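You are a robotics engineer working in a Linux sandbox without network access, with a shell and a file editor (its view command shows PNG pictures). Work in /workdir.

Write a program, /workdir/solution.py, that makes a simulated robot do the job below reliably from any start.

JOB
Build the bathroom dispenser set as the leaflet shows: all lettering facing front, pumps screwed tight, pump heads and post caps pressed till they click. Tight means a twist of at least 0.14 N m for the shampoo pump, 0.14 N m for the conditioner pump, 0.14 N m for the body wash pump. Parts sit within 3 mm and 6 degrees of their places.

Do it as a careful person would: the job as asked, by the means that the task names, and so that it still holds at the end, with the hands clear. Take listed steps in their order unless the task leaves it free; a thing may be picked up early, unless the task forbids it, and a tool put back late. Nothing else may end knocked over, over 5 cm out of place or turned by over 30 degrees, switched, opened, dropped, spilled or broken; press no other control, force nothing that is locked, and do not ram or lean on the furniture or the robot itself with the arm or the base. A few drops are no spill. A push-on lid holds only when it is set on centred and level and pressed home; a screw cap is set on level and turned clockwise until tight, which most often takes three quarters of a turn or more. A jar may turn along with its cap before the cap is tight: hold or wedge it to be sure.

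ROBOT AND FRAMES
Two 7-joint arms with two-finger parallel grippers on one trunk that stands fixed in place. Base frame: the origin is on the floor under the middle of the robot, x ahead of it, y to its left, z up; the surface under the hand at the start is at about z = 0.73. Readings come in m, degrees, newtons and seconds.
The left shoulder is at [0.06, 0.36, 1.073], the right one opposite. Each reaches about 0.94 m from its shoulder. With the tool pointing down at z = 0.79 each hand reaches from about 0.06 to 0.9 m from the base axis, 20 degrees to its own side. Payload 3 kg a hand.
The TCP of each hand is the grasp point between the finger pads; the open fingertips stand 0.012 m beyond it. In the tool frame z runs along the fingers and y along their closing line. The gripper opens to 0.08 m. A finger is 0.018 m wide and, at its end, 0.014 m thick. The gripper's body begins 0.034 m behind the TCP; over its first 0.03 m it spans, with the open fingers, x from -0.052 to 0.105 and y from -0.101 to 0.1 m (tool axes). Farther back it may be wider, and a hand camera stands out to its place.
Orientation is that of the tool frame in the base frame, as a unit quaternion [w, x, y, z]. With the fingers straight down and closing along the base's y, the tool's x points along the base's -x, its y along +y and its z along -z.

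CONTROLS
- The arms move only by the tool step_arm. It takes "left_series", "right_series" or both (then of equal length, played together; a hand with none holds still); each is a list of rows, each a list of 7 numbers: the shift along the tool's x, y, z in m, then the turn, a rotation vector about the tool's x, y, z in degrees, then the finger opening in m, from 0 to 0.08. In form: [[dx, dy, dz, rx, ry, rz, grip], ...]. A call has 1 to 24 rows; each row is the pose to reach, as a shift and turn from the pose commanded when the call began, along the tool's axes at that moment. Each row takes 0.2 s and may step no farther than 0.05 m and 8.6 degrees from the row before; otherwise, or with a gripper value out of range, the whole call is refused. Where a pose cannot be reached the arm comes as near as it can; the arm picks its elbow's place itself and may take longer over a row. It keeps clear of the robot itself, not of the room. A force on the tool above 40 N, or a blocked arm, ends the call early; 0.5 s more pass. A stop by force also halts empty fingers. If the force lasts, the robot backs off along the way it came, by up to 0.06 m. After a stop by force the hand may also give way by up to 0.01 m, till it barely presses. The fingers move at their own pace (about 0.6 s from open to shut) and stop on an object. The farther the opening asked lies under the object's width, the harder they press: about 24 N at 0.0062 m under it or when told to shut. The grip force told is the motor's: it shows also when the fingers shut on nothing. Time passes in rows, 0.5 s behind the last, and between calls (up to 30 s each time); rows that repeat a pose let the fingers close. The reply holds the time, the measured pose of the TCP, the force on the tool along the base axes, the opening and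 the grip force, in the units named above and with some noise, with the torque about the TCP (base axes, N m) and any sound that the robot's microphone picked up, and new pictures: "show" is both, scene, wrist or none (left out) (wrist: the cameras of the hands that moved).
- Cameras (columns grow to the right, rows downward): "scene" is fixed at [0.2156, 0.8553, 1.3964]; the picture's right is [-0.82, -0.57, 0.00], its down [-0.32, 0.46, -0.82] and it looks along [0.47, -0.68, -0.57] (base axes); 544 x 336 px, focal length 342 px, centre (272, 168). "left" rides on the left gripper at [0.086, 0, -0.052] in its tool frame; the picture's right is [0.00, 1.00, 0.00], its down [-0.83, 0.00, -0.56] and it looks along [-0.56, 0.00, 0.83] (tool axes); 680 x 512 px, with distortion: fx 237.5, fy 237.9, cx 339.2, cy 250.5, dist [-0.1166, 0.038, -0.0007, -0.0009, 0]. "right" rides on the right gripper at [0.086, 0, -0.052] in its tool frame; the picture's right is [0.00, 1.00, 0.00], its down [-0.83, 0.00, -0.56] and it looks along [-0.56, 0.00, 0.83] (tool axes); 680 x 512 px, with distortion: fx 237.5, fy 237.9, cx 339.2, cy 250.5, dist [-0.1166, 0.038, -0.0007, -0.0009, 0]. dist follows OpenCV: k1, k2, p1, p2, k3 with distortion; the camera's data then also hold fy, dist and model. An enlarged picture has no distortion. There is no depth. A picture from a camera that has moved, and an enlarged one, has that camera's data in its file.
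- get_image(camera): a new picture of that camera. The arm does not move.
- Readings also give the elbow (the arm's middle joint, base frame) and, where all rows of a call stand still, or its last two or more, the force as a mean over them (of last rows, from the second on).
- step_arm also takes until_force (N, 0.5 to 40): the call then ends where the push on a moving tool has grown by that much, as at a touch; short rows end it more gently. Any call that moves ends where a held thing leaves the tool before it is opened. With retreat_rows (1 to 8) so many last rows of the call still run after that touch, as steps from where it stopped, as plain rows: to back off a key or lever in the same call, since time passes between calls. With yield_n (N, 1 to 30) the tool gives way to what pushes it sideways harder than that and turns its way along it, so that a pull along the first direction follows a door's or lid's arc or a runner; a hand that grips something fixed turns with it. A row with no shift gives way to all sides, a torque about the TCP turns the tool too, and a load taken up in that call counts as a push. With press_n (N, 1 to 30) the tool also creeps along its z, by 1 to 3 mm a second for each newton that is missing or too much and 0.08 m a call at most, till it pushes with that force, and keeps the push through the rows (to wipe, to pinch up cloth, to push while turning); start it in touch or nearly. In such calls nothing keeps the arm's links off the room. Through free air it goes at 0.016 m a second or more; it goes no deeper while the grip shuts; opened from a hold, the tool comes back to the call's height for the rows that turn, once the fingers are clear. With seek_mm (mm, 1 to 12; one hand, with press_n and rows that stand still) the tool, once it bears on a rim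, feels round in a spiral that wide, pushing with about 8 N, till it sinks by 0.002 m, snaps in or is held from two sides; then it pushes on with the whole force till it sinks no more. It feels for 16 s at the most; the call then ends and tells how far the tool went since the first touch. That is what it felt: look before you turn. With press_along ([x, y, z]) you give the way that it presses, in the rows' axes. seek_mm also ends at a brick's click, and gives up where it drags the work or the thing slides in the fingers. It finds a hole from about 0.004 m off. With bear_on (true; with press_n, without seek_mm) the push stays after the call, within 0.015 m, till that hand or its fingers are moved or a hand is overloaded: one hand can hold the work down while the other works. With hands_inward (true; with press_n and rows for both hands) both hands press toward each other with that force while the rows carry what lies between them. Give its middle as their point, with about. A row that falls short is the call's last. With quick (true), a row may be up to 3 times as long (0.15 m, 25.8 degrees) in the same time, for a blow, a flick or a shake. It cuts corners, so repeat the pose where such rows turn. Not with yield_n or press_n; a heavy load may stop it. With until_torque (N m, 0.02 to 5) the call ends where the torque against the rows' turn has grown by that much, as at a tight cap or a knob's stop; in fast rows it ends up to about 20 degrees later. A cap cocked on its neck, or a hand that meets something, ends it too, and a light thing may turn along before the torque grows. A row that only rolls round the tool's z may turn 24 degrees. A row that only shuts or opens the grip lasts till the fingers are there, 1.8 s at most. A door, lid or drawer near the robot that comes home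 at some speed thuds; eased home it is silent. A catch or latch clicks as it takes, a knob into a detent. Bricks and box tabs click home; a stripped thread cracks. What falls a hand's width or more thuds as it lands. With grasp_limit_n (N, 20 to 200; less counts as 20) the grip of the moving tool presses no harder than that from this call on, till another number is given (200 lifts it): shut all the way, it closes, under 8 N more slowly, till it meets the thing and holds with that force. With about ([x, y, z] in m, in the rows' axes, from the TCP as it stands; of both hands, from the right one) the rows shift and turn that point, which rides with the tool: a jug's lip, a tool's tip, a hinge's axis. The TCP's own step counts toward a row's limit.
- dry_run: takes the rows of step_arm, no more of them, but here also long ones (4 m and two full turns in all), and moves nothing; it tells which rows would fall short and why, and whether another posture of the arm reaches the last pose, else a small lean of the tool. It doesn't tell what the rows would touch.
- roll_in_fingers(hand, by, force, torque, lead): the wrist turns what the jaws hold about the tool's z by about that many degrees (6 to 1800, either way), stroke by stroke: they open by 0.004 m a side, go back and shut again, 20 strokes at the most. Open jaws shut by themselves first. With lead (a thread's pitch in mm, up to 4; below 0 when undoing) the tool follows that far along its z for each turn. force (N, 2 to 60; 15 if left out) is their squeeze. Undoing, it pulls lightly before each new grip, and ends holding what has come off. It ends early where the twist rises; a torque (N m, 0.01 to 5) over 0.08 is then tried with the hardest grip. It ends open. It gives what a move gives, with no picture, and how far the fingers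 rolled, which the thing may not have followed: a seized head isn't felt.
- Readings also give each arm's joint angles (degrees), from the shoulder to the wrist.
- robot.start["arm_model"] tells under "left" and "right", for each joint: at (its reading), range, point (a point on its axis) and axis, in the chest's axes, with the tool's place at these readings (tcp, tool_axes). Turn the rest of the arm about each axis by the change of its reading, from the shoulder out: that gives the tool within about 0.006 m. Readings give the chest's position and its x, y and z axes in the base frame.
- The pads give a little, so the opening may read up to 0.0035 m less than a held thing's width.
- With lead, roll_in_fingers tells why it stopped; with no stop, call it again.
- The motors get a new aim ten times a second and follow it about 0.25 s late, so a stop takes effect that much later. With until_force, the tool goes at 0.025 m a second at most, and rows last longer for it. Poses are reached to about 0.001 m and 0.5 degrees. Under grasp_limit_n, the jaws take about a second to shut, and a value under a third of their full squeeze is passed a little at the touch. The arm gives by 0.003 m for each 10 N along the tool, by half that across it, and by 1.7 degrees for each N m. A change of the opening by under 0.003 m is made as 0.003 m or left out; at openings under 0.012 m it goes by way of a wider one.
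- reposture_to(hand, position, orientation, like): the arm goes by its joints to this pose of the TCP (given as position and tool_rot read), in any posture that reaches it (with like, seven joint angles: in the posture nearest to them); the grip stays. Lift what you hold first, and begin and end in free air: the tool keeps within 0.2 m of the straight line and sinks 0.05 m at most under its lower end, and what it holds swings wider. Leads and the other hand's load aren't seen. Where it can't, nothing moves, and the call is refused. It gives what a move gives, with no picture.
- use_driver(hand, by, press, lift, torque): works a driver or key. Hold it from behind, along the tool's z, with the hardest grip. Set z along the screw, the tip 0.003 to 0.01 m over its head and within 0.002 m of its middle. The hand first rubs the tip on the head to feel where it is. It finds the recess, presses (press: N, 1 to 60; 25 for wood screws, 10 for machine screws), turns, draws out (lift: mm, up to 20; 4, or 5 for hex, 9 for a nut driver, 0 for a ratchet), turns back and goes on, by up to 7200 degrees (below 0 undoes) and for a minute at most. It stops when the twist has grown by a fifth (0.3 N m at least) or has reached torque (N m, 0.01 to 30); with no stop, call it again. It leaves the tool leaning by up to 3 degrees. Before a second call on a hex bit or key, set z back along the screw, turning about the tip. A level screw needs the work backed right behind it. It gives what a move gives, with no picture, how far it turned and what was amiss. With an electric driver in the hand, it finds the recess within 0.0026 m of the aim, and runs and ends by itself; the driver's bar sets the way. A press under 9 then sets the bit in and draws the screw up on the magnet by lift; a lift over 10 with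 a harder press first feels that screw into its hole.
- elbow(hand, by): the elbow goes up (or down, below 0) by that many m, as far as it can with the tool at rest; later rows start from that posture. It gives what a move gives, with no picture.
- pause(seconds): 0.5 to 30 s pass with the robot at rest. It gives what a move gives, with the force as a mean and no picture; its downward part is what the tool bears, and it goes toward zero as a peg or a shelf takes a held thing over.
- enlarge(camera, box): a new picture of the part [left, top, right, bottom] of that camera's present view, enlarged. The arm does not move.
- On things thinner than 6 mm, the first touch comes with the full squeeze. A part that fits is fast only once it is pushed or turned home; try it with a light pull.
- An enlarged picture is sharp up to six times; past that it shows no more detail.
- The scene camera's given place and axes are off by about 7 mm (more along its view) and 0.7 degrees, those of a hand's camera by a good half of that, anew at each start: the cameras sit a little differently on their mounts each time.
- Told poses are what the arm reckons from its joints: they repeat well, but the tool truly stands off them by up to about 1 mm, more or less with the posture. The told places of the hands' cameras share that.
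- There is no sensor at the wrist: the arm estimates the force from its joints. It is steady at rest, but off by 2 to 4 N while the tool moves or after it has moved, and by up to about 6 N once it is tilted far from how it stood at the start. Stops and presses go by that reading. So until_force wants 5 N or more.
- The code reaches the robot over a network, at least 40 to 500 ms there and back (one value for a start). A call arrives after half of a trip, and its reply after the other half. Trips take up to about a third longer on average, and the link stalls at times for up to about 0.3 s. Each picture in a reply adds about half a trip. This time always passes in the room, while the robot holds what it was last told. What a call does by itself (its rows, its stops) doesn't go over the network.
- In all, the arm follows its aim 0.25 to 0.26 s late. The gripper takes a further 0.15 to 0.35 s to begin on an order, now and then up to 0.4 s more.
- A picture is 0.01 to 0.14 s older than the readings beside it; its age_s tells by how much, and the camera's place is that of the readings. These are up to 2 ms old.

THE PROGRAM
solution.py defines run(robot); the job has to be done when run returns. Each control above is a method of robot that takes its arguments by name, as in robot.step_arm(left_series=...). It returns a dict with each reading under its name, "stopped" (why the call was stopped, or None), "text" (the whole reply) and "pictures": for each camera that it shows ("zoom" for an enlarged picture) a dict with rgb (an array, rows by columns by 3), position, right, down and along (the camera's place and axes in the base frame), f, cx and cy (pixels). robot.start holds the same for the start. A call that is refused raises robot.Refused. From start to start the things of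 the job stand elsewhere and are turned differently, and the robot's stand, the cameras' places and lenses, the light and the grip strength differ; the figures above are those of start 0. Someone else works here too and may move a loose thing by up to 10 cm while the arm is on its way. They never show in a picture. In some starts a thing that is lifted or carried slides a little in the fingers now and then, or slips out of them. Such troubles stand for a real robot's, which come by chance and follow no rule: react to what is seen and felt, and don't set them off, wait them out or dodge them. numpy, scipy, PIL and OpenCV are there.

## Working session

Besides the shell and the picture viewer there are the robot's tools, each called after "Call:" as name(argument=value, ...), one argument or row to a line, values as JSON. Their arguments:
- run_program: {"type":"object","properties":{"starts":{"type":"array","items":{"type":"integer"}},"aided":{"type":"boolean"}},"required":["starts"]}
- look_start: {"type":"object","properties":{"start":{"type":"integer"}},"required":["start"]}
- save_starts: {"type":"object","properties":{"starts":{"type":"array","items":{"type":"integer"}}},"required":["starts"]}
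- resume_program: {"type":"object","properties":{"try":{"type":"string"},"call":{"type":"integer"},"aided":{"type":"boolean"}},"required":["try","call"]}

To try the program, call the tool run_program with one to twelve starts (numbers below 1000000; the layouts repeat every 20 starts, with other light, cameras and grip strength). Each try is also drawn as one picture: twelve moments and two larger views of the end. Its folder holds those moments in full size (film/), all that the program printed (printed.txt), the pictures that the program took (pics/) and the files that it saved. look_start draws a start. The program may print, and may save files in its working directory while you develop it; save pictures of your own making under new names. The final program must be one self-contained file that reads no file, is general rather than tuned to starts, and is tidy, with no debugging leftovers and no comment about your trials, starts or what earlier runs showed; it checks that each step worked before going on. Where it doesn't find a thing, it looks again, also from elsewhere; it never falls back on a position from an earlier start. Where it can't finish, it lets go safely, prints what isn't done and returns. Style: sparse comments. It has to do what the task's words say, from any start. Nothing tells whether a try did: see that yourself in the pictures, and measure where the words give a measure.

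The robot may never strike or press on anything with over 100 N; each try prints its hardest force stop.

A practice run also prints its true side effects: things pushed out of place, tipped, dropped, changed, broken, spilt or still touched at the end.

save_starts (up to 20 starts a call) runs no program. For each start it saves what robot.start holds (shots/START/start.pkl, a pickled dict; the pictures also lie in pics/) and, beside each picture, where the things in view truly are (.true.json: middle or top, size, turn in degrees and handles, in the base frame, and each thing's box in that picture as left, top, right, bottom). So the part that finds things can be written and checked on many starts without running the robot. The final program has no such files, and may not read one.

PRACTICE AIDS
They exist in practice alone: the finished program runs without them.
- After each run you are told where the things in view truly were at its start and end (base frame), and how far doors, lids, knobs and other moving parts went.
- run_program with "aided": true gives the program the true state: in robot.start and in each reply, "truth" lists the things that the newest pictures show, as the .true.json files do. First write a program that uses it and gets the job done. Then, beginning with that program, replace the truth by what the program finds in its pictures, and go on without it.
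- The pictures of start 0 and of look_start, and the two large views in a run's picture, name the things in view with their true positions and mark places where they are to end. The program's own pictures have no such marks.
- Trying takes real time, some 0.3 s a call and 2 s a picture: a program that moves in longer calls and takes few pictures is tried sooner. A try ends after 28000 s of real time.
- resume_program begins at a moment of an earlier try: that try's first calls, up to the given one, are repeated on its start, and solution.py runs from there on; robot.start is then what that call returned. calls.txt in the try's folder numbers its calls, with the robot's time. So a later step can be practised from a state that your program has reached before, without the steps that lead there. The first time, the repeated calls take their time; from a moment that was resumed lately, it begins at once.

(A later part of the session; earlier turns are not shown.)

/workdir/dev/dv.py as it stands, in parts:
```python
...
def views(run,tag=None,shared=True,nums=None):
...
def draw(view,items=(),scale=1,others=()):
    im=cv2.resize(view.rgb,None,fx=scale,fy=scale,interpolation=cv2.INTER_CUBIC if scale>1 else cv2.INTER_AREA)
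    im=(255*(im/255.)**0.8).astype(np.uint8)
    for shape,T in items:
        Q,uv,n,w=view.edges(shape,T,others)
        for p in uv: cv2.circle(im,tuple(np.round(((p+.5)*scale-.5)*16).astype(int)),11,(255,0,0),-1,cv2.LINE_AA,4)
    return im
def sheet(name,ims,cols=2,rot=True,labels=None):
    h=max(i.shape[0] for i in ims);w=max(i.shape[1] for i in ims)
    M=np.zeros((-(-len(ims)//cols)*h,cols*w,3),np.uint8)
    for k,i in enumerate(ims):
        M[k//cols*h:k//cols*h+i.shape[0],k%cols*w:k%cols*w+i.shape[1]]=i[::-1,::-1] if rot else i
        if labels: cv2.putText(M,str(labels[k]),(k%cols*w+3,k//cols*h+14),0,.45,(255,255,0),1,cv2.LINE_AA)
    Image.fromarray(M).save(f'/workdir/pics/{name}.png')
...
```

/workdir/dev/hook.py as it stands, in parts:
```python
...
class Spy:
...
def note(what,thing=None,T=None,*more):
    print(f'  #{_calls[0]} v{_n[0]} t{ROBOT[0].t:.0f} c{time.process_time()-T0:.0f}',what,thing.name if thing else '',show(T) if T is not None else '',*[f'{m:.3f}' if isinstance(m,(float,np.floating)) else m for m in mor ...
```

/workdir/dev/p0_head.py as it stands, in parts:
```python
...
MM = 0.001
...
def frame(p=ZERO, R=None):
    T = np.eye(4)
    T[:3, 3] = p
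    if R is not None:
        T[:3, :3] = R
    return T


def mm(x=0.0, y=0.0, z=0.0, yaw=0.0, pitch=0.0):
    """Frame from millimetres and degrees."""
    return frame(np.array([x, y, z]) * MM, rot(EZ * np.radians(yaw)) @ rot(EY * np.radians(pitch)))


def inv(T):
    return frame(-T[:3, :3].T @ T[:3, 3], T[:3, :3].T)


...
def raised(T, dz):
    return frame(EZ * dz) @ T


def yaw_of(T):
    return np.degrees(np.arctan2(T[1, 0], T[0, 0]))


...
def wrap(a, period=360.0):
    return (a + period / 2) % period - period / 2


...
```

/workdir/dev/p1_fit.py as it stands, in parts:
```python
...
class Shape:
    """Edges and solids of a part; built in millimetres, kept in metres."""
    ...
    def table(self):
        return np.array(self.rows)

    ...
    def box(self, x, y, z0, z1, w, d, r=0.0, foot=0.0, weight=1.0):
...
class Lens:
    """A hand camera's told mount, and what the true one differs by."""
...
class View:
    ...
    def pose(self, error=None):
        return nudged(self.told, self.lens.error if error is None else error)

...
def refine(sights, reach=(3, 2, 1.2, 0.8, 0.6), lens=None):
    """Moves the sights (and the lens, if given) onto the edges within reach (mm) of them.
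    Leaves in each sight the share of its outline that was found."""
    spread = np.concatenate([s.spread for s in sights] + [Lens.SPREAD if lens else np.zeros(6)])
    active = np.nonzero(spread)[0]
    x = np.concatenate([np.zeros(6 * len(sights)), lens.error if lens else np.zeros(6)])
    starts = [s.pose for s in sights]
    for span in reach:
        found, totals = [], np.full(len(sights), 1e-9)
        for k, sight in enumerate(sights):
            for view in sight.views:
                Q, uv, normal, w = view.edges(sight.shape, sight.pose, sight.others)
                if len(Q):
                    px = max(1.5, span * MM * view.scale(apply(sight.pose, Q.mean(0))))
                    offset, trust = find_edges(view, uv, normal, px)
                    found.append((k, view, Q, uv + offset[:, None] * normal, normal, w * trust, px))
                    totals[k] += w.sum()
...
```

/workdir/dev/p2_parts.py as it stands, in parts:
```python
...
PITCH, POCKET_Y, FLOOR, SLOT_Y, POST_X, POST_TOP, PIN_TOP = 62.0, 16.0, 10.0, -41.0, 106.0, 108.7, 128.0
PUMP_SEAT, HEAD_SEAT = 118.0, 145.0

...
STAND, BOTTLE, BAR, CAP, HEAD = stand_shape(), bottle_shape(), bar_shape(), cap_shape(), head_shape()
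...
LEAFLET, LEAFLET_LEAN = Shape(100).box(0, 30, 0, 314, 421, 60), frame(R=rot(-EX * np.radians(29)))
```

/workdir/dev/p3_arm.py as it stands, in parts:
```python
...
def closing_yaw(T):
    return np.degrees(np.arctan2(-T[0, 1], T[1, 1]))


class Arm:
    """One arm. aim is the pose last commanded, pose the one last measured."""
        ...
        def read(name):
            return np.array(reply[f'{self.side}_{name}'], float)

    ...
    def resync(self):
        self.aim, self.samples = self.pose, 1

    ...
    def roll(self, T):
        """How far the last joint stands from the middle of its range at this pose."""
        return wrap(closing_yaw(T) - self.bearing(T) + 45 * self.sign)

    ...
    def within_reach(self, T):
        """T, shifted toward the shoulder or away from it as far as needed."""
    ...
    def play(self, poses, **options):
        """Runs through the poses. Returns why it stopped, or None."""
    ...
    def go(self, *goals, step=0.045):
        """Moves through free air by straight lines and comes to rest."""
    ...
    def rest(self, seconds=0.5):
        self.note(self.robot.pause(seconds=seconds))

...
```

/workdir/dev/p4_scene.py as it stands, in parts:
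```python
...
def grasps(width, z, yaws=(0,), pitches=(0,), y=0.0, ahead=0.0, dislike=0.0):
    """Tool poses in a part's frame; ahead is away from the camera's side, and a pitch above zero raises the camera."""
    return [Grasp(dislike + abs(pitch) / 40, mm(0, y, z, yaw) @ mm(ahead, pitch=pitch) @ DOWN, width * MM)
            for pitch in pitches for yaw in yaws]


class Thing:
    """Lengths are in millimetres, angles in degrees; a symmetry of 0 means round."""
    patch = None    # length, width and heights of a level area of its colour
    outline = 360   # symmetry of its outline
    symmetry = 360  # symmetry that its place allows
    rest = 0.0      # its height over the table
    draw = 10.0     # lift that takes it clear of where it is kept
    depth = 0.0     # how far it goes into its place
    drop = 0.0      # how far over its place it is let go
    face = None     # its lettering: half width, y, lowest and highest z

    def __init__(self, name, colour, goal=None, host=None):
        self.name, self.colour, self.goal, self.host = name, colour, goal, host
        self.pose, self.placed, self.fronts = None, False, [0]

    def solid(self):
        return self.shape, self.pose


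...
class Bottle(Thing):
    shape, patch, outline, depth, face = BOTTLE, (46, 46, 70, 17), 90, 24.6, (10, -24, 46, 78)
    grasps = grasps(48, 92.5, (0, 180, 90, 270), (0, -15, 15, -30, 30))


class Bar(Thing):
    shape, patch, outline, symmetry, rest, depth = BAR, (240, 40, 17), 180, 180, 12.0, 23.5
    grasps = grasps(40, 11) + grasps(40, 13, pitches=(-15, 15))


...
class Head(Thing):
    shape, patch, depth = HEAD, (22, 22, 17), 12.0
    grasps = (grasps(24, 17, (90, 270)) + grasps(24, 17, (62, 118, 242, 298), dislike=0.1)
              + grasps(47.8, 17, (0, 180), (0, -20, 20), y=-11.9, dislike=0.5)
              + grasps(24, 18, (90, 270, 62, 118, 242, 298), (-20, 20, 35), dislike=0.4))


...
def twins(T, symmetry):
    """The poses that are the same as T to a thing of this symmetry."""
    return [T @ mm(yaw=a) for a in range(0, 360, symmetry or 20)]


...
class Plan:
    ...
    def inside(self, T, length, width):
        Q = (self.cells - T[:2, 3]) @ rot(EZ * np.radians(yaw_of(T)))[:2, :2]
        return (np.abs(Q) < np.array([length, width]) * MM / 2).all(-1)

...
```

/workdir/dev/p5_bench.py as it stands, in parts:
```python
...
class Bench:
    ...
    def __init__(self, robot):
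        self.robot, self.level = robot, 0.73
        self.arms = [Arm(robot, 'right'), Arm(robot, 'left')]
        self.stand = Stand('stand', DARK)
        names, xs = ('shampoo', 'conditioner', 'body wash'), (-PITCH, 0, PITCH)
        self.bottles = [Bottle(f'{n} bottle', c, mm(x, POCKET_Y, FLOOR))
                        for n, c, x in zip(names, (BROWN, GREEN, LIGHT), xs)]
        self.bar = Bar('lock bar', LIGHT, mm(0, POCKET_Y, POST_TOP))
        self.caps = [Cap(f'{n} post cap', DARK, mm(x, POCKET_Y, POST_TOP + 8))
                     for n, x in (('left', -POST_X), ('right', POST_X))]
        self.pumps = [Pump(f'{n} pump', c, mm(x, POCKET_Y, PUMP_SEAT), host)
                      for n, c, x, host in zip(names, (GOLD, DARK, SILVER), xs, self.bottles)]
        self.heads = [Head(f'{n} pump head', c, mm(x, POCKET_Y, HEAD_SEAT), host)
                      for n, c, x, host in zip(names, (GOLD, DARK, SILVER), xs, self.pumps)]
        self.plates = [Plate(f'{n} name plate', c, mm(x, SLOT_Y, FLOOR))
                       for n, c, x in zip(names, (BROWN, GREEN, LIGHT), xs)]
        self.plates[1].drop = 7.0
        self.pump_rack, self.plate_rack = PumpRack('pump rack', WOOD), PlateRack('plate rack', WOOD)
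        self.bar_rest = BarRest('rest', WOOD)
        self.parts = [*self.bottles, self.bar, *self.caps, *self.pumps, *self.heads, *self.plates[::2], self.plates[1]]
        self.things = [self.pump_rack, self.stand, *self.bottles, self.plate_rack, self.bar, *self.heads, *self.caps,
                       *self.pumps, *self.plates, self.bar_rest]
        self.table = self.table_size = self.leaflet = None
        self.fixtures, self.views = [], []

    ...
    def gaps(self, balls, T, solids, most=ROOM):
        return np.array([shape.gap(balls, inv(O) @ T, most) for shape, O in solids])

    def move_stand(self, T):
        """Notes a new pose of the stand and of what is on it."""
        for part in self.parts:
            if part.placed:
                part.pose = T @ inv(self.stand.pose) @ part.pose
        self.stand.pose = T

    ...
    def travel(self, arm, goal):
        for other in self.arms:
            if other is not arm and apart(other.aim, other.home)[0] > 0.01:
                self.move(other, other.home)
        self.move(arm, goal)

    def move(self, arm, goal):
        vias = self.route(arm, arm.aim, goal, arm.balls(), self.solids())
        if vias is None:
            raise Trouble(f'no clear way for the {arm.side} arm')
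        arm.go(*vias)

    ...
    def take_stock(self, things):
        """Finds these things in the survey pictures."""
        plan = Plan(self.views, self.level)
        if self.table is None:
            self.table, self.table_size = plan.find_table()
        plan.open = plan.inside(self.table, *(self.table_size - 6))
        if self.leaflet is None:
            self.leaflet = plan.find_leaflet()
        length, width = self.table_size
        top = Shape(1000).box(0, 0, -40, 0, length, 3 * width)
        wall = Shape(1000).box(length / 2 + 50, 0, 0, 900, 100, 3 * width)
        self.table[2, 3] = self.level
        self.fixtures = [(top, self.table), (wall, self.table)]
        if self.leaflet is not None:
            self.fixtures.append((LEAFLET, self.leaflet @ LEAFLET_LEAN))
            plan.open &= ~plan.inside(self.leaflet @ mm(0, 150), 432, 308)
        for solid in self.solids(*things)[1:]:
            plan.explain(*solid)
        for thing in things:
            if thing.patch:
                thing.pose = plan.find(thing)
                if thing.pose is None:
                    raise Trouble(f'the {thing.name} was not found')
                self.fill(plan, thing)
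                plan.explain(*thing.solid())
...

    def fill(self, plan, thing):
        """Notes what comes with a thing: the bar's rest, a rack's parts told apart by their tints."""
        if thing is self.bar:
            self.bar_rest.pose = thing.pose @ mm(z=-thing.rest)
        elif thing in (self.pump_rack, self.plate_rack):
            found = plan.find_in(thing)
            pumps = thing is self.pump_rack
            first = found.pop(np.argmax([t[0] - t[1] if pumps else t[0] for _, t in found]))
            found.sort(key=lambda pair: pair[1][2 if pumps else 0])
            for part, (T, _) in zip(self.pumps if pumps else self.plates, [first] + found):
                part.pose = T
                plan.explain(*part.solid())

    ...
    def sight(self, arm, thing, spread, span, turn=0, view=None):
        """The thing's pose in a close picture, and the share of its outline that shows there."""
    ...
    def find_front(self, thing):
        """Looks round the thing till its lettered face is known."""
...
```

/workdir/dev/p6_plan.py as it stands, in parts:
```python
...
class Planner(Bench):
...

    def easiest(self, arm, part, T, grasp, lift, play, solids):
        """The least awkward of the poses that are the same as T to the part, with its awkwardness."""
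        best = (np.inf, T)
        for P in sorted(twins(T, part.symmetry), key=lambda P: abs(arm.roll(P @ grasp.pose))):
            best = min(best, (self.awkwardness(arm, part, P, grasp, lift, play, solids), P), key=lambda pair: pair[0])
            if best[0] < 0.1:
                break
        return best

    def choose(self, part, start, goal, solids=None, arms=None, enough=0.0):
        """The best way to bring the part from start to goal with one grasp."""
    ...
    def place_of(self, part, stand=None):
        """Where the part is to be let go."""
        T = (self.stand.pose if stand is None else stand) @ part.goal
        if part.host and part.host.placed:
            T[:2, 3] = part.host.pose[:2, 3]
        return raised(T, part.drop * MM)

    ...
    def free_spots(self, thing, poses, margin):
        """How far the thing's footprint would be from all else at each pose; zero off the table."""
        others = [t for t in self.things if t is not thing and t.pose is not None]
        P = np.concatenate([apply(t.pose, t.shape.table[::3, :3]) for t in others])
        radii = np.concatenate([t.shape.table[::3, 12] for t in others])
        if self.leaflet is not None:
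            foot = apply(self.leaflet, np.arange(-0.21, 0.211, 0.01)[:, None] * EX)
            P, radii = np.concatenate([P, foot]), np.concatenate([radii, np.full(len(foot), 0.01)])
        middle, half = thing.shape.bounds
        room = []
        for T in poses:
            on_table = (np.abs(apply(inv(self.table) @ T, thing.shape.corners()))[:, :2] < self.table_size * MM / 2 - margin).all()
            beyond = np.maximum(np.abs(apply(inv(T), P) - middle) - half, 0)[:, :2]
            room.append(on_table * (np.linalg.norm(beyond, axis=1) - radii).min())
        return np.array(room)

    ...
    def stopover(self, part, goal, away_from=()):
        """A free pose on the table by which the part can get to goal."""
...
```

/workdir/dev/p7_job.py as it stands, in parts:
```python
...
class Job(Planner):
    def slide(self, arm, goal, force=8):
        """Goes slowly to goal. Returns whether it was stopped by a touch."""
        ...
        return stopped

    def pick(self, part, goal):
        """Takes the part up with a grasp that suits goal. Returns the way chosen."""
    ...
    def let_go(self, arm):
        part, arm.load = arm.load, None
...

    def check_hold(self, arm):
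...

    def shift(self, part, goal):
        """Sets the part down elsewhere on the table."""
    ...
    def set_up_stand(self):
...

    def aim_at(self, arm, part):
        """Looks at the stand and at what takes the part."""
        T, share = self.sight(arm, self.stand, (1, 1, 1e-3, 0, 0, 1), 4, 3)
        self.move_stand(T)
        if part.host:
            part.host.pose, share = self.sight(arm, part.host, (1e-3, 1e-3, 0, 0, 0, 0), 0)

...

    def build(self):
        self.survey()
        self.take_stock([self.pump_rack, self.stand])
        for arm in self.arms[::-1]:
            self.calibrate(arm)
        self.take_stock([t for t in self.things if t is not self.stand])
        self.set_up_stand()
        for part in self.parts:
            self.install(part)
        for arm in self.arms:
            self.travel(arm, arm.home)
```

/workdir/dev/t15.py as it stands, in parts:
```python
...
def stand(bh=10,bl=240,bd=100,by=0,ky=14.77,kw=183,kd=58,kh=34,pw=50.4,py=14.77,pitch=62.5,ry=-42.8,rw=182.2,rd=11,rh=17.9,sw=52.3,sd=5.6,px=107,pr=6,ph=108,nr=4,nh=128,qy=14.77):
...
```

```bash
cd /workdir; cut -c1-190 runs/014_start19/printed.txt | head -120; ls runs/014_start19 | head -20
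```

```text
  #27 v13 t56 c7 calibrated left stand (607.9 29.1 730.7 y-82.9 t0.0) 0.867 [ 1.5 -0.3 -6.2  6.6 -4.9 -3.4]  | err 0.9 -0.9 0.2 y0.1 truetilt 0
  #36 v16 t80 c8 calibrated right stand (607.1 29.7 729.8 y-82.9 t0.0) 0.868 [-1.6 -3.7  8.9  4.1 -9.3  0.2]  | err 0.1 -0.3 -0.7 y0.1 truetilt 0
  #36 v16 t80 c16 face shampoo bottle (682.7 201.6 729.8 y6.1 t0.0) 0.009 374.825 
  #36 v16 t80 c16 face shampoo bottle (682.7 201.6 729.8 y-173.9 t0.0) 0.015 440.705 
  #36 v16 t80 c16 face shampoo bottle (682.7 201.6 729.8 y-83.9 t0.0) 0.014 390.588 
  #36 v16 t80 c16 face conditioner bottle (763.5 485.8 729.8 y-114.6 t0.0) 0.006 341.447 
  #36 v16 t80 c16 face conditioner bottle (763.5 485.8 729.8 y-24.6 t0.0) 0.010 559.406 
  #36 v16 t80 c16 face body wash bottle (735.5 19.0 729.8 y-49.5 t0.0) 0.006 355.891 
  #36 v16 t80 c16 face body wash bottle (735.5 19.0 729.8 y-139.5 t0.0) 0.097 515.832 
  #36 v16 t80 c18 spot stand (607.1 29.7 729.8 y-82.9 t0.0) -0.037 0.031 0.000 0.000 
  #36 v16 t80 c18 pick shampoo bottle (682.7 201.6 729.8 y96.1 t0.0) left 0.551 (0.0 0.0 92.5 y180.0 t180.0) 155 
  #41 v17 t106 c19 sight shampoo bottle (682.0 202.8 730.1 y95.2 t0.0) 0.902  | err 0.0 -0.2 1.0 y0.2 truetilt 0
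  #43 v17 t110 c19 slid   0.7 left [ 0.3 -1.1  0.6] 
  #44 v17 t112 c19 gripped   47.600 41.000 
  #49 v18 t125 c19 sight shampoo bottle (615.2 94.1 779.0 y-82.3 t0.2) 0.863  | err 0.2 -0.7 1.9 y0.7 truetilt 0
  #49 v18 t125 c19 hold   (-0.7 0.2 0.8 y0.5 t0.2) 
  #50 v19 t125 c20 sight stand (607.4 28.6 730.3 y-83.1 t0.0) 0.764  | err 0.4 -1.4 -0.2 y-0.1 truetilt 0
      #52 step_arm {'until_force': 8} stopped: stopped in row 7 (left hand): the force on the tool changed by as much as was asked; the commanded pose now lies on the row's line, as far alon
  #52 v19 t129 c20 slid   2.6 left [0.8 0.2 0.1] 
  #55 v20 t133 c20 sight shampoo bottle (616.1 92.2 740.1 y-82.7 t0.0) 0.715  | err 1.1 -0.8 -1.1 y0.3 truetilt 0
  #55 v20 t133 c20 placed shampoo bottle (-62.2 16.3 9.8 y0.4 t0.0) 0.715 
  #57 v21 t139 c21 sight conditioner bottle (761.9 485.1 730.0 y64.3 t0.0) 0.803  | err -0.1 -0.9 0.9 y-0.7 truetilt 0
  #57 v21 t139 c21 face conditioner bottle (761.9 485.1 730.0 y64.3 t0.0) 0.010 990.365 
  #57 v21 t139 c23 pick conditioner bottle (761.9 485.1 730.0 y154.3 t0.0) left 0.080 (0.0 0.0 92.5 y-0.0 t180.0) 9 
  #60 v22 t149 c23 sight conditioner bottle (764.1 485.2 730.1 y154.9 t0.0) 0.800  | err 2.1 -0.8 0.9 y-0.1 truetilt 0
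  #62 v22 t153 c23 slid   0.8 left [-0.1  0.5  0.1] 
  #63 v22 t155 c23 gripped   47.600 40.600 
  #69 v23 t166 c23 sight conditioner bottle (720.2 480.8 729.9 y-149.5 t0.0) 0.804  | err 2.2 0.8 0.8 y0.5 truetilt 0
  #69 v23 t166 c23 pick conditioner bottle (720.2 480.8 729.9 y-149.5 t0.0) left 0.186 (0.0 0.0 92.5 y180.0 t180.0) -115 
  #72 v24 t175 c24 sight conditioner bottle (718.0 479.1 730.0 y-149.6 t0.0) 0.858  | err 0.0 -0.9 0.8 y0.4 truetilt 0
  #74 v24 t180 c24 slid   0.3 left [ 0.2 -0.2  0.4] 
  #75 v24 t181 c24 gripped   47.600 40.400 
  #79 v25 t191 c24 sight conditioner bottle (622.4 31.3 780.2 y-83.1 t0.3) 0.840  | err 0.2 -1.5 2.0 y-0.1 truetilt 0
  #79 v25 t191 c24 hold   (-0.7 -0.1 1.0 y-0.0 t0.2) 
  #80 v26 t191 c25 sight stand (607.2 28.8 730.6 y-83.0 t0.0) 0.913  | err 0.2 -1.2 0.1 y-0.0 truetilt 0
      #82 step_arm {'until_force': 8} stopped: stopped in row 7 (left hand): the force on the tool changed by as much as was asked; the commanded pose now lies on the row's line, as far alon
  #82 v26 t195 c25 slid   2.3 left [ 0.1 -0.7  1.4] 
  #85 v27 t199 c25 sight conditioner bottle (623.1 30.5 742.7 y-83.3 t0.0) 0.826  | err 0.1 -1.5 1.5 y-0.3 truetilt 0
  #85 v27 t199 c25 placed conditioner bottle (0.3 16.0 12.1 y-0.3 t0.0) 0.826 
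  #85 v27 t199 c25 pick body wash bottle (735.5 19.0 729.8 y-139.5 t0.0) left 0.187 (0.0 0.0 92.5 y180.0 t180.0) -68 
  #87 v28 t204 c26 sight body wash bottle (735.7 18.4 730.0 y-140.0 t0.0) 0.644  | err 0.7 -1.6 0.9 y-1.0 truetilt 0
  #89 v28 t208 c26 slid   0.4 left [ 0.1 -0.5  0. ] 
  #90 v28 t210 c26 gripped   47.800 41.700 
  #94 v29 t218 c26 sight body wash bottle (630.2 -31.2 779.6 y-83.1 t0.3) 0.585  | err 0.1 -1.0 1.4 y-1.1 truetilt 0
  #94 v29 t218 c26 hold   (-0.2 -0.2 0.5 y-0.1 t0.1) 
  #95 v30 t218 c26 sight stand (607.6 29.0 731.0 y-83.0 t0.0) 0.920  | err 0.6 -1.0 0.5 y-0.0 truetilt 0
      #97 step_arm {'until_force': 8} stopped: stopped in row 7 (left hand): the force on the tool changed by as much as was asked; the commanded pose now lies on the row's line, as far alon
  #97 v30 t222 c26 slid   1.5 left [0.8 0.2 0.5] 
  #100 v31 t226 c26 sight body wash bottle (631.2 -30.4 740.8 y-83.5 t0.0) 0.471  | err 0.2 -1.4 -0.3 y-1.5 truetilt 0
  #100 v31 t226 c26 placed body wash bottle (61.9 16.2 9.8 y-0.5 t0.0) 0.471 
  #100 v31 t226 c26 pick lock bar (614.6 375.9 741.8 y-82.0 t0.0) left 0.000 (0.0 0.0 11.0 y180.0 t180.0) -39 
  #102 v32 t231 c27 sight lock bar (614.5 375.3 741.9 y-82.0 t0.0) 0.862  | err 0.5 -0.7 -0.1 y0.0 truetilt 0
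  #104 v32 t235 c27 slid   0.5 left [ 0.7 -0.9 -0.8] 
  #105 v32 t237 c27 gripped   39.600 41.100 
  #109 v33 t245 c27 sight lock bar (623.2 30.2 876.8 y-83.0 t0.4) 0.862  | err 0.2 -1.8 -0.2 y0.0 truetilt 0
  #109 v33 t245 c27 hold   (0.4 -0.4 0.1 y0.0 t0.3) 
  #110 v34 t245 c27 sight stand (601.0 24.7 731.0 y-83.3 t0.0) 0.934  | err -6.0 -5.3 0.5 y-0.3 truetilt 0
      #112 step_arm {'until_force': 8} stopped: stopped in row 3 (left hand): the force on the tool changed by as much as was asked; the commanded pose now lies on the row's line, as far alo
  #112 v34 t249 c27 slid   24.1 left [ 0.1 -1.5 -0.4] 
  #115 v35 t253 c27 sight lock bar (617.4 26.3 840.1 y-82.8 t0.0) 0.170  | err 2.4 -5.7 -11.9 y0.2 truetilt 54
  #115 v35 t253 c27 placed lock bar (0.4 16.4 109.1 y0.5 t0.0) 0.170 
  #115 v35 t253 c27 pick left post cap (503.0 -89.7 729.8 y49.5 t0.0) right 0.000 (0.0 0.0 16.0 y180.0 t180.0) -27 
  #120 v36 t267 c28 sight left post cap (503.1 -89.5 729.8 y49.5 t0.0) 0.869  | err 0.1 -0.5 0.3 y-0.0 truetilt 0
  #122 v36 t271 c28 slid   0.8 left [-0.6  0.5 -0.7] 
  #123 v36 t273 c28 gripped   16.700 41.300 
  #127 v37 t282 c29 sight left post cap (604.9 132.0 874.4 y96.5 t0.3) 0.895  | err -0.0 -0.0 -0.1 y-0.0 truetilt 0
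  #127 v37 t282 c29 hold   (0.3 0.2 0.1 y0.0 t0.1) 
  #128 v38 t282 c29 sight stand (605.3 26.5 730.9 y-86.6 t0.0) 0.427  | err -1.7 -3.5 0.4 y-3.6 truetilt 0
      #130 step_arm {'until_force': 8} stopped: stopped in row 3 (right hand): the force on the tool changed by as much as was asked; the commanded pose now lies on the row's line, as far al
  #130 v38 t285 c29 slid   20.0 left [-1.6  2.4  2.4] 
  #131 v38 t288 c29 pressed   18.3 over [-4.3  2.5 20.9] [-0.21 -0.02  0.  ] 0.017 
time_s: 287.6
left_position: [0.4785, 0.449, 1.0908]
left_tool_rot: [0.001, -0.001, 1.0, 0.0]
left_wrist_force: [-0.1, -0.3, 0.0]
left_mean force: [-0.02, -0.26, -0.07]
left_torque: [0.07, 0.15, 0.05]
left_gripper_width: 0.0486
left_gripper_force: 0.0
left_joint angles: [-10.0, -21.7, -1.9, 138.5, -0.7, 63.1, -11.3]
left_elbow: [0.0198, 0.3559, 1.397]
right_position: [0.6171, 0.1355, 0.8823]
right_tool_rot: [-0.005, 0.727, -0.687, -0.001]
right_wrist_force: [-4.3, 2.5, 20.9]
right_mean force: [-3.81, 2.54, 18.45]
right_torque: [-0.21, -0.02, 0.0]
right_gripper_width: 0.0167
right_gripper_force: 41.4
right_joint angles: [53.3, 48.7, -16.5, 75.0, 14.9, 57.9, -58.9]
right_elbow: [0.2518, -0.1419, 1.2221]
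right joints allow a turn about the tool's z of: [190.0, -170.0]
chest position: [-0.0005, -0.0002, 1.073]
chest axes: [[1.0, 0.0, 0.0005], [0.0, 1.0, 0.0001], [-0.0005, -0.0001, 1.0]]
  #132 v38 t289 c29 eased   18.3 over [-3.8  3.1 19.2] [-0.19 -0.06  0.  ] 0.017 
      #134 step_arm {} stopped: None {'heard': 'thud'}
Traceback (most recent call last):
  File "solution.py", line 1492, in run
    Job(Spy(robot)).build()
    ~~~~~~~~~~~~~~~~~~~~~^^
  File "solution.py", line 1447, in build
    self.install(part)
    ~~~~~~~~~~~~^^^^^^
  File "solution.py", line 1416, in install
    self.let_go(arm)
    ~~~~~~~~~~~^^^^^
  File "solution.py", line 1370, in let_go
    arm.go(arm.hover(arm.aim))
    ~~~~~~^^^^^^^^^^^^^^^^^^^^
  File "solution.py", line 627, in go
    raise Trouble(f'the {self.side} arm fell short by {off / MM:.0f} mm and {turn:.0f} degrees')
<run_path>.Trouble: the right arm fell short by 14 mm and 1 degrees
calls.txt
film
film.png
pics
printed.txt
solution.py
v001.pkl
v002.pkl
v003.pkl
v004.pkl
v005.pkl
v006.pkl
v007.pkl
v008.pkl
v009.pkl
v010.pkl
v011.pkl
v012.pkl
v013.pkl
v014.pkl
```

View /workdir/runs/014_start19/film.png

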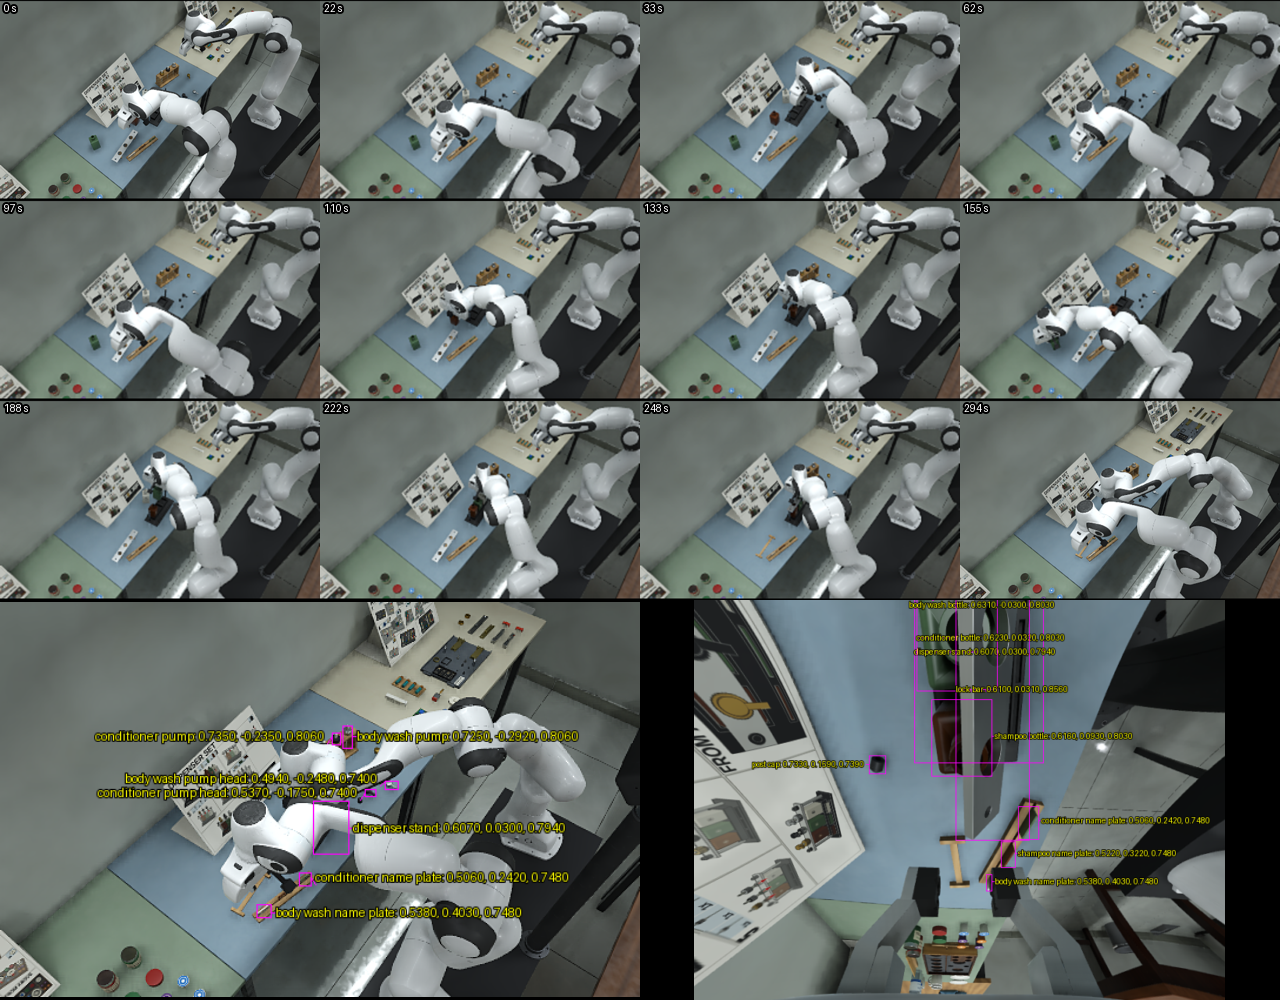

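```bash
cd /workdir/dev; cat > sh.py <<'EOF'
from dv import *
run=sys.argv[1]; run=glob.glob(f'/workdir/runs/{run}*')[0]; nums=[int(a) for a in sys.argv[2:]]
V=views(run,nums=nums,shared=False); k=1 if len(V)<=4 else .7 if len(V)<=9 else .55
sheet('a',[draw(v,scale=k) for v in V],2 if len(V)<=4 else 3 if len(V)<=9 else 4,labels=[v.num for v in V])
EOF
python3 sh.py 014 18 19 20 22 33 34 35 36 37
```

```text
(no output)
```

View /workdir/pics/a.png

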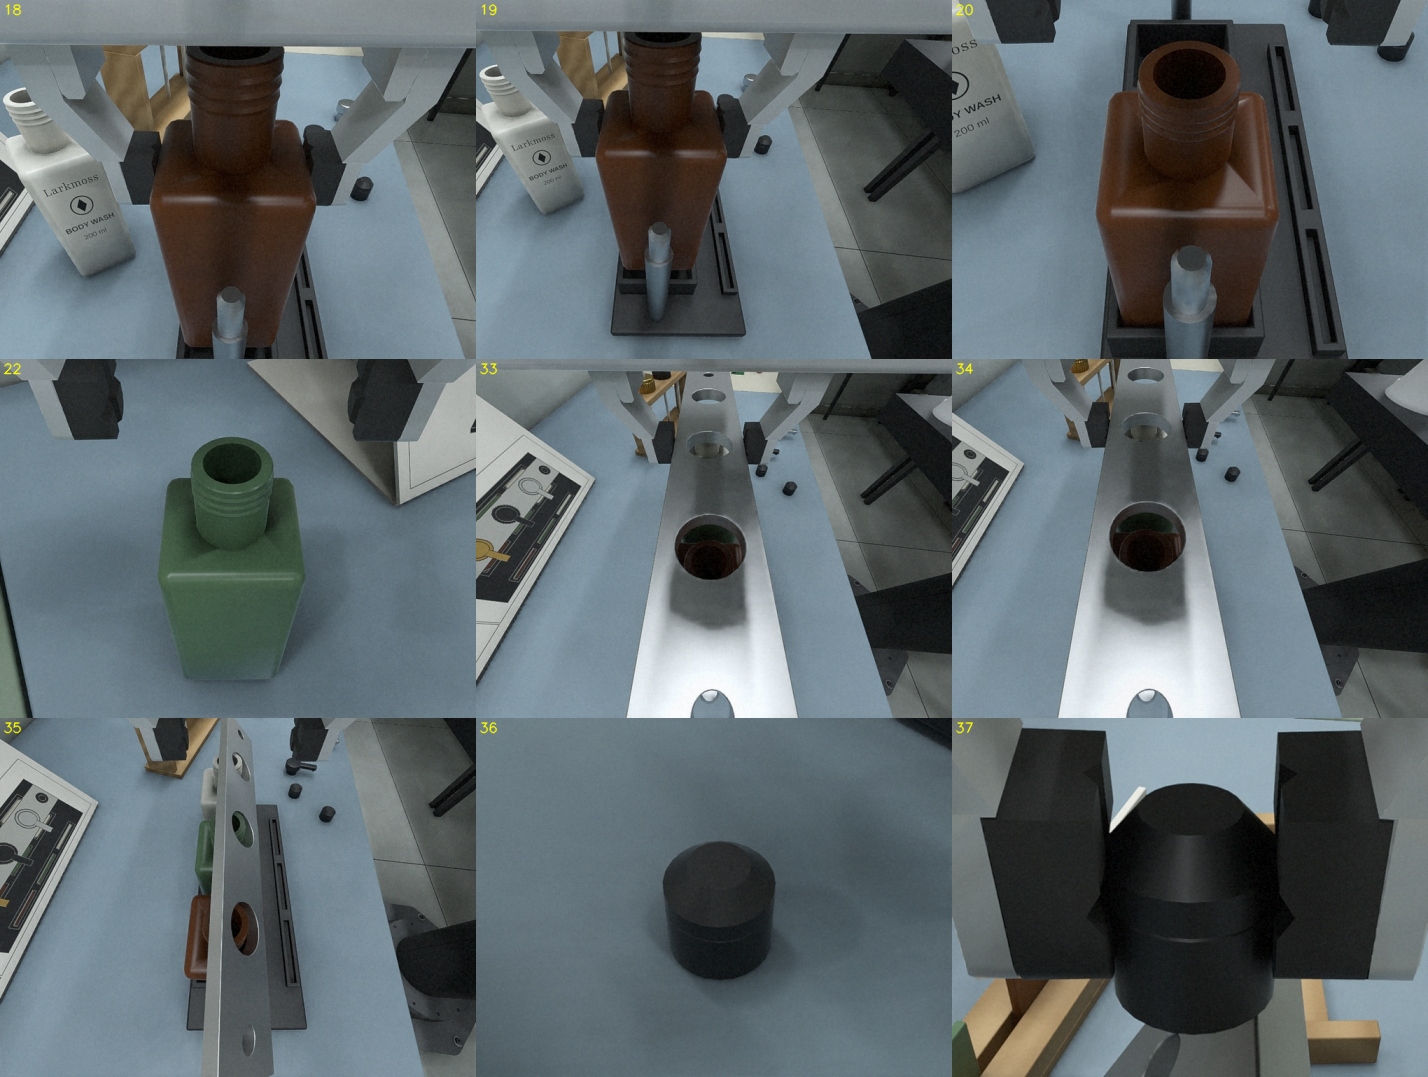

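```bash
cd /workdir/dev; cat >> hook.py <<'EOF'
def save_state(J,tag):
    S=dict(things={t.name:(t.pose,t.placed,t.fronts) for t in J.things},top={k:getattr(J,k) for k in('table','table_size','leaflet','level')},
      arms=[({k:v for k,v in a.__dict__.items() if k not in('robot','reply','lens','fingers','load')},a.lens.__dict__,a.load and a.load.name) for a in J.arms],call=_calls[0])
    pickle.dump(S,open(f'state_{_calls[0]}.pkl','wb')); print(f'== state {_calls[0]} {tag}')
def load_state(robot,path):
    S=pickle.load(open(path,'rb')); arms=[]
    for d,l,load in S['arms']:
        a=Arm.__new__(Arm); a.__dict__.update(d); a.robot=robot; a.lens=Lens(l['mount']); a.lens.__dict__.update(l); a.fingers=True; a.load=load; arms.append(a)
    it=iter(arms); init=Arm.__init__; new=Arm.__new__
    G=globals(); real=G['Arm']; G['Arm']=lambda r,s:next(it)
    J=Job(robot); G['Arm']=real
    for t in J.things: t.pose,t.placed,t.fronts=S['things'][t.name]
    for a in arms: a.load=next((t for t in J.things if t.name==a.load),None)
    J.__dict__.update(S['top']); J.furnish(); _calls[0]=S['call']
    return J
_install=Job.install
def _install2(self,part):
    save_state(self,'before '+part.name); return _install(self,part)
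Job.install=_install2
EOF
python3 - <<'EOF'
s=open('p5_bench.py').read()
a=s.index("        length, width = self.table_size\n"); b=s.index("        for solid in self.solids(*things)[1:]:")
s=s[:a]+'''        if self.leaflet is not None:
            plan.open &= ~plan.inside(self.leaflet @ mm(0, 150), 432, 308)
        self.furnish()
'''+s[b:]
s=s.replace('''    def fill(self''','''    def furnish(self):
        """The table's top, which runs on into its neighbours, the wall behind it and the leaflet."""
        length, width = self.table_size
        self.table[2, 3] = self.level
        self.fixtures = [(Shape(1000).box(0, 0, -40, 0, length, 3 * width), self.table),
                         (Shape(1000).box(length / 2 + 50, 0, 0, 900, 100, 3 * width), self.table)]
        if self.leaflet is not None:
            self.fixtures.append((LEAFLET, self.leaflet @ LEAFLET_LEAN))

    def fill(self''')
s=s.replace("c, mm(x, POCKET_Y, FLOOR))","c, mm(x, POCKET_Y, BOTTLE_SEAT))")
open('p5_bench.py','w').write(s)
s=open('p2_parts.py').read()
s=s.replace("PUMP_SEAT, HEAD_SEAT = 118.0, 145.0","BOTTLE_SEAT, PUMP_SEAT, HEAD_SEAT = 12.0, 120.0, 147.0")
open('p2_parts.py','w').write(s)
s=open('p1_fit.py').read()
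s=s.replace("found, totals = [], np.full(len(sights), 1e-9)","found, totals = [], np.full(len(sights), 8.0)")
open('p1_fit.py','w').write(s)
s=open('p4_scene.py').read()
s=s.replace("    face = None ","    aside = 0.0     # how far it is held aside so as not to hide the stand\n    face = None ")
s=s.replace("outline, depth, face = BOTTLE, (46, 46, 70, 17), 90, 24.6, (10, -24, 46, 78)","outline, depth, aside, face = BOTTLE, (46, 46, 70, 17), 90, 23.0, 60.0, (10, -24, 46, 78)")
s=s.replace("rest, depth = BAR, (240, 40, 17), 180, 180, 12.0, 23.5","rest, depth, aside = BAR, (240, 40, 17), 180, 180, 12.0, 25.5, 110.0")
s=s.replace("grasps = (grasps(24, 17, (90, 270)) + grasps(24, 17, (62, 118, 242, 298), dislike=0.1)","grasps = (grasps(24, 17, (90,)) + grasps(24, 17, (62, 118, 270, 242, 298), dislike=0.15)")
open('p4_scene.py','w').write(s)
s=open('p6_plan.py').read()
s=s.replace('''        for P in sorted(twins(T, part.symmetry), key=lambda P: abs(arm.roll(P @ grasp.pose))):''','''        for P in sorted(twins(T, part.symmetry), key=lambda P: abs(wrap(closing_yaw(P @ grasp.pose) - facing))):''')
s=s.replace("def easiest(self, arm, part, T, grasp, lift, play, solids):","def easiest(self, arm, part, T, grasp, lift, play, solids):")
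s=s.replace('''        best = (np.inf, T)
''','''        best, facing = (np.inf, T), 0.0 if part.symmetry else wrap(yaw_of(self.stand.pose) + 90)
''')
open('p6_plan.py','w').write(s)

s=open('p7_job.py').read()
a=s.index("    def aim_at("); b=s.index("    def build(")
s=s[:a]+'''    def aim_at(self, arm, part, over):
        """Goes to the pose over the part's place, looking at the part, the stand and what takes the part."""
        balls, solids = arm.balls(), self.solids()
        beside = [arm.within_reach(frame(self.stand.pose[:3, :3] @ (0, way * part.aside * MM, up)) @ over)
                  for up in (0.0, 0.04, 0.09) for way in (-1, 1)]
        free = [T for T in beside if part.aside and self.gaps(balls, T, solids).min() > 0.012]
        self.travel(arm, (free + [over])[0])
        self.check_hold(arm)
        T, share = self.sight(arm, self.stand, (2e-3, 2e-3, 1e-3, 0, 0, 0.01), 0)
        self.move_stand(T)
        if part.host:
            part.host.pose, share = self.sight(arm, part.host, (1e-3, 1e-3, 0, 0, 0, 0), 0)

    def install(self, part):
        self.find_front(part)
        if part.patch and self.choose(part, part.pose, self.place_of(part)).cost > 2:
            self.shift(part, self.stopover(part, self.place_of(part)))
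        way = self.pick(part, self.place_of(part))
        arm, spin = way.arm, mm(yaw=yaw_of(way.goal) - yaw_of(self.place_of(part)))
        self.aim_at(arm, part, raised(way.goal, (part.depth + 14) * MM) @ inv(arm.held))
        seat = self.place_of(part) @ spin @ inv(arm.held)
        if part.aside:
            self.move(arm, raised(seat, (part.depth + 14) * MM))
        arm.go(raised(seat, (part.depth + 3) * MM))
        self.slide(arm, seat)
        self.fasten(arm, part, seat)
        self.let_go(arm)
        part.pose, part.placed = self.place_of(part) @ mm(z=-part.drop), True
        T, share = self.sight(arm, part, (2e-3, 2e-3, 2e-3, 0, 0, 0.05), 0)
        note('placed', part, inv(self.stand.pose) @ T, share)

    def fasten(self, arm, part, seat):
        def tell(w):
            note(w, None, None, f'{(arm.pose[2, 3] - seat[2, 3]) / MM:.1f} over, aim {(arm.aim[2, 3] - seat[2, 3]) / MM:.1f}', np.round(arm.force, 1), np.round(arm.torque, 3), arm.width)
        if isinstance(part, (Cap, Head)):
            for _ in range(8):
                arm.play([raised(arm.aim, -0.0025)] * 3)
                tell('pressed')
                if arm.force[2] > 30:
                    break
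            arm.play([raised(arm.pose, 0.0)] * 4)
            tell('eased')
        if isinstance(part, Pump):
            arm.rest()
            tell('on')
            arm.note(self.robot.roll_in_fingers(hand=arm.side, by=720, force=20, torque=0.2, lead=3))
            arm.resync()
            arm.opening = arm.width
            tell('rolled')
            print(arm.reply['text'])

'''+s[b:]
s=s.replace("        self.set_up_stand()\n        for part in self.parts:\n            self.install(part)","        self.set_up_stand()\n        self.assemble()\n\n    def assemble(self):\n        for part in self.parts:\n            if not part.placed:\n                self.install(part)")
open('p7_job.py','w').write(s)
EOF
cat > x10.py <<'EOF'
def run(robot):
    robot=Spy(robot)
    if RESUME: load_state(robot,RESUME).assemble()
    else: Job(robot).build()
EOF
cat > b.sh <<'EOF'
#!/bin/bash
# dev build; optional: run-prefix call [main file]
cd /workdir/dev
if [ -n "$1" ]; then echo "RESUME='$(ls -d /workdir/runs/$1*|head -1)/state_$2.pkl'" > _r.py; else echo "RESUME=None" > _r.py; fi
./build.sh hook.py _r.py ${3:-x10.py}
EOF
chmod +x b.sh; ./b.sh
```

```text
1531 ../solution.py
```

Call:
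run_program(
  starts=[19],
  aided=true,
)

```text
start 19: the program crashed; ended at 569 s after 250 calls; force stops 1, the hardest at 40 N; side effects: dispensers cap1 is still touched; picture: runs/015_start19/film.png
truly, at the start (base frame, m): dispenser stand middle [0.607, 0.03, 0.794], turned -83.0 degrees; shampoo bottle middle [0.682, 0.203, 0.791], turned 95.0 degrees; shampoo name plate middle [0.522, 0.322, 0.748], turned -101.0 degrees; conditioner bottle middle [0.762, 0.486, 0.791], turned 155.0 degrees; conditioner name plate middle [0.506, 0.242, 0.748], turned -101.0 degrees; body wash bottle middle [0.735, 0.02, 0.791], turned -139.0 degrees; body wash name plate middle [0.538, 0.403, 0.748], turned -101.0 degrees; lock bar middle [0.614, 0.376, 0.746], turned -82.0 degrees; shampoo pump middle [0.746, -0.178, 0.806], turned -101.0 degrees; shampoo pump head middle [0.618, -0.349, 0.74], turned -133.0 degrees; conditioner pump middle [0.735, -0.235, 0.806], turned -101.0 degrees; conditioner pump head middle [0.537, -0.175, 0.74], turned -98.0 degrees; body wash pump middle [0.725, -0.292, 0.806], turned -101.0 degrees; body wash pump head middle [0.494, -0.248, 0.74], turned -94.0 degrees; post cap middle [0.503, -0.089, 0.739], turned -101.0 degrees; post cap middle [0.546, -0.127, 0.739], turned -123.0 degrees
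truly, at the end (base frame, m): dispenser stand middle [0.583, 0.035, 0.794], turned -103.0 degrees; shampoo bottle middle [0.613, 0.092, 0.803], turned -103.0 degrees; shampoo name plate middle [0.522, 0.322, 0.748], turned -101.0 degrees; conditioner bottle middle [0.598, 0.032, 0.803], turned -103.0 degrees; conditioner name plate middle [0.506, 0.242, 0.748], turned -101.0 degrees; body wash bottle middle [0.584, -0.029, 0.803], turned -104.0 degrees; body wash name plate middle [0.538, 0.403, 0.748], turned -101.0 degrees; lock bar middle [0.599, 0.032, 0.843], turned -103.0 degrees; shampoo pump middle [0.613, 0.092, 0.832], turned 157.0 degrees; shampoo pump head middle [0.601, 0.09, 0.893], turned -80.0 degrees; conditioner pump middle [0.757, -0.13, 0.746], turned 53.0 degrees; conditioner pump head middle [0.537, -0.175, 0.74], turned -98.0 degrees; body wash pump middle [0.799, 0.039, 0.742], turned -180.0 degrees; body wash pump head middle [0.494, -0.248, 0.74], turned -94.0 degrees; post cap middle [0.574, -0.072, 0.857], turned -123.0 degrees; post cap middle [0.623, 0.135, 0.858], turned -88.0 degrees
7 0.03] 0.023 
  #244 v62 t558 c44 pressed   5.5 over, aim -6.0 [-3.1 -3.4 16.6] [0.08 0.04 0.02] 0.023 
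  #245 v62 t559 c44 pressed   5.3 over, aim -8.5 [-3.6 -3.8 21.4] [ 0.12  0.08 -0.03] 0.023 
  #246 v62 t561 c44 eased   5.9 over, aim 5.3 [ 0.4 -0.3 -0.5] [ 0.1   0.16 -0.02] 0.023 
  #249 v63 t564 c44 sight shampoo pump head (614.4 93.3 878.3 y-81.2 t0.0) 0.505  | err 1.7 1.5 -4.5 y-1.2 truetilt 1
  #249 v63 t564 c44 placed shampoo pump head (-63.0 15.8 148.1 y1.3 t0.0) 0.505 
== state 249 before conditioner pump head
  #249 v63 t564 c44 pick conditioner pump head (549.3 -177.5 729.8 y-99.7 t0.0) right 0.000 (0.0 0.0 17.0 y-90.0 t180.0) -75 
      #250 step_arm {} stopped: stopped in row 17 (right hand): the force on the tool passed its limit at 40 N (the readings are from after the stop); the commanded pose is now the measured one {'stops so far': '1, the hardest at 40 N', 'stopped in row 17 (right hand)': 'the force on the tool passed its limit at 40 N (the readings are from after the stop); the commanded pose is now the measured one'}
Traceback (most recent call last):
  File "solution.py", line 1531, in run
    else: Job(robot).build()
          ~~~~~~~~~~~~~~~~^^
  File "solution.py", line 1459, in build
    self.assemble()
    ~~~~~~~~~~~~~^^
  File "solution.py", line 1464, in assemble
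    self.install(part)
    ~~~~~~~~~~~~^^^^^^
  File "solution.py", line 1525, in _install2
    save_state(self,'before '+part.name); return _install(self,part)
                                                 ~~~~~~~~^^^^^^^^^^^
  File "solution.py", line 1418, in install
    way = self.pick(part, self.place_of(part))
  File "solution.py", line 1357, in pick
    self.travel(arm, arm.hover(part.pose @ way.grasp.pose))
    ~~~~~~~~~~~^^^^^^^^^^^^^^^^^^^^^^^^^^^^^^^^^^^^^^^^^^^^
  File "solution.py", line 1018, in travel
    self.move(arm, goal)
    ~~~~~~~~~^^^^^^^^^^^
  File "solution.py", line 1024, in move
    arm.go(*vias)
    ~~~~~~^^^^^^^
  File "solution.py", line 623, in go
    raise Trouble(f'the {self.side} arm was stopped: {stopped}')
<run_path>.Trouble: the right arm was stopped: stopped in row 17 (right hand): the force on the tool passed its limit at 40 N (the readings are from after the stop); the commanded pose is now the measured one
```

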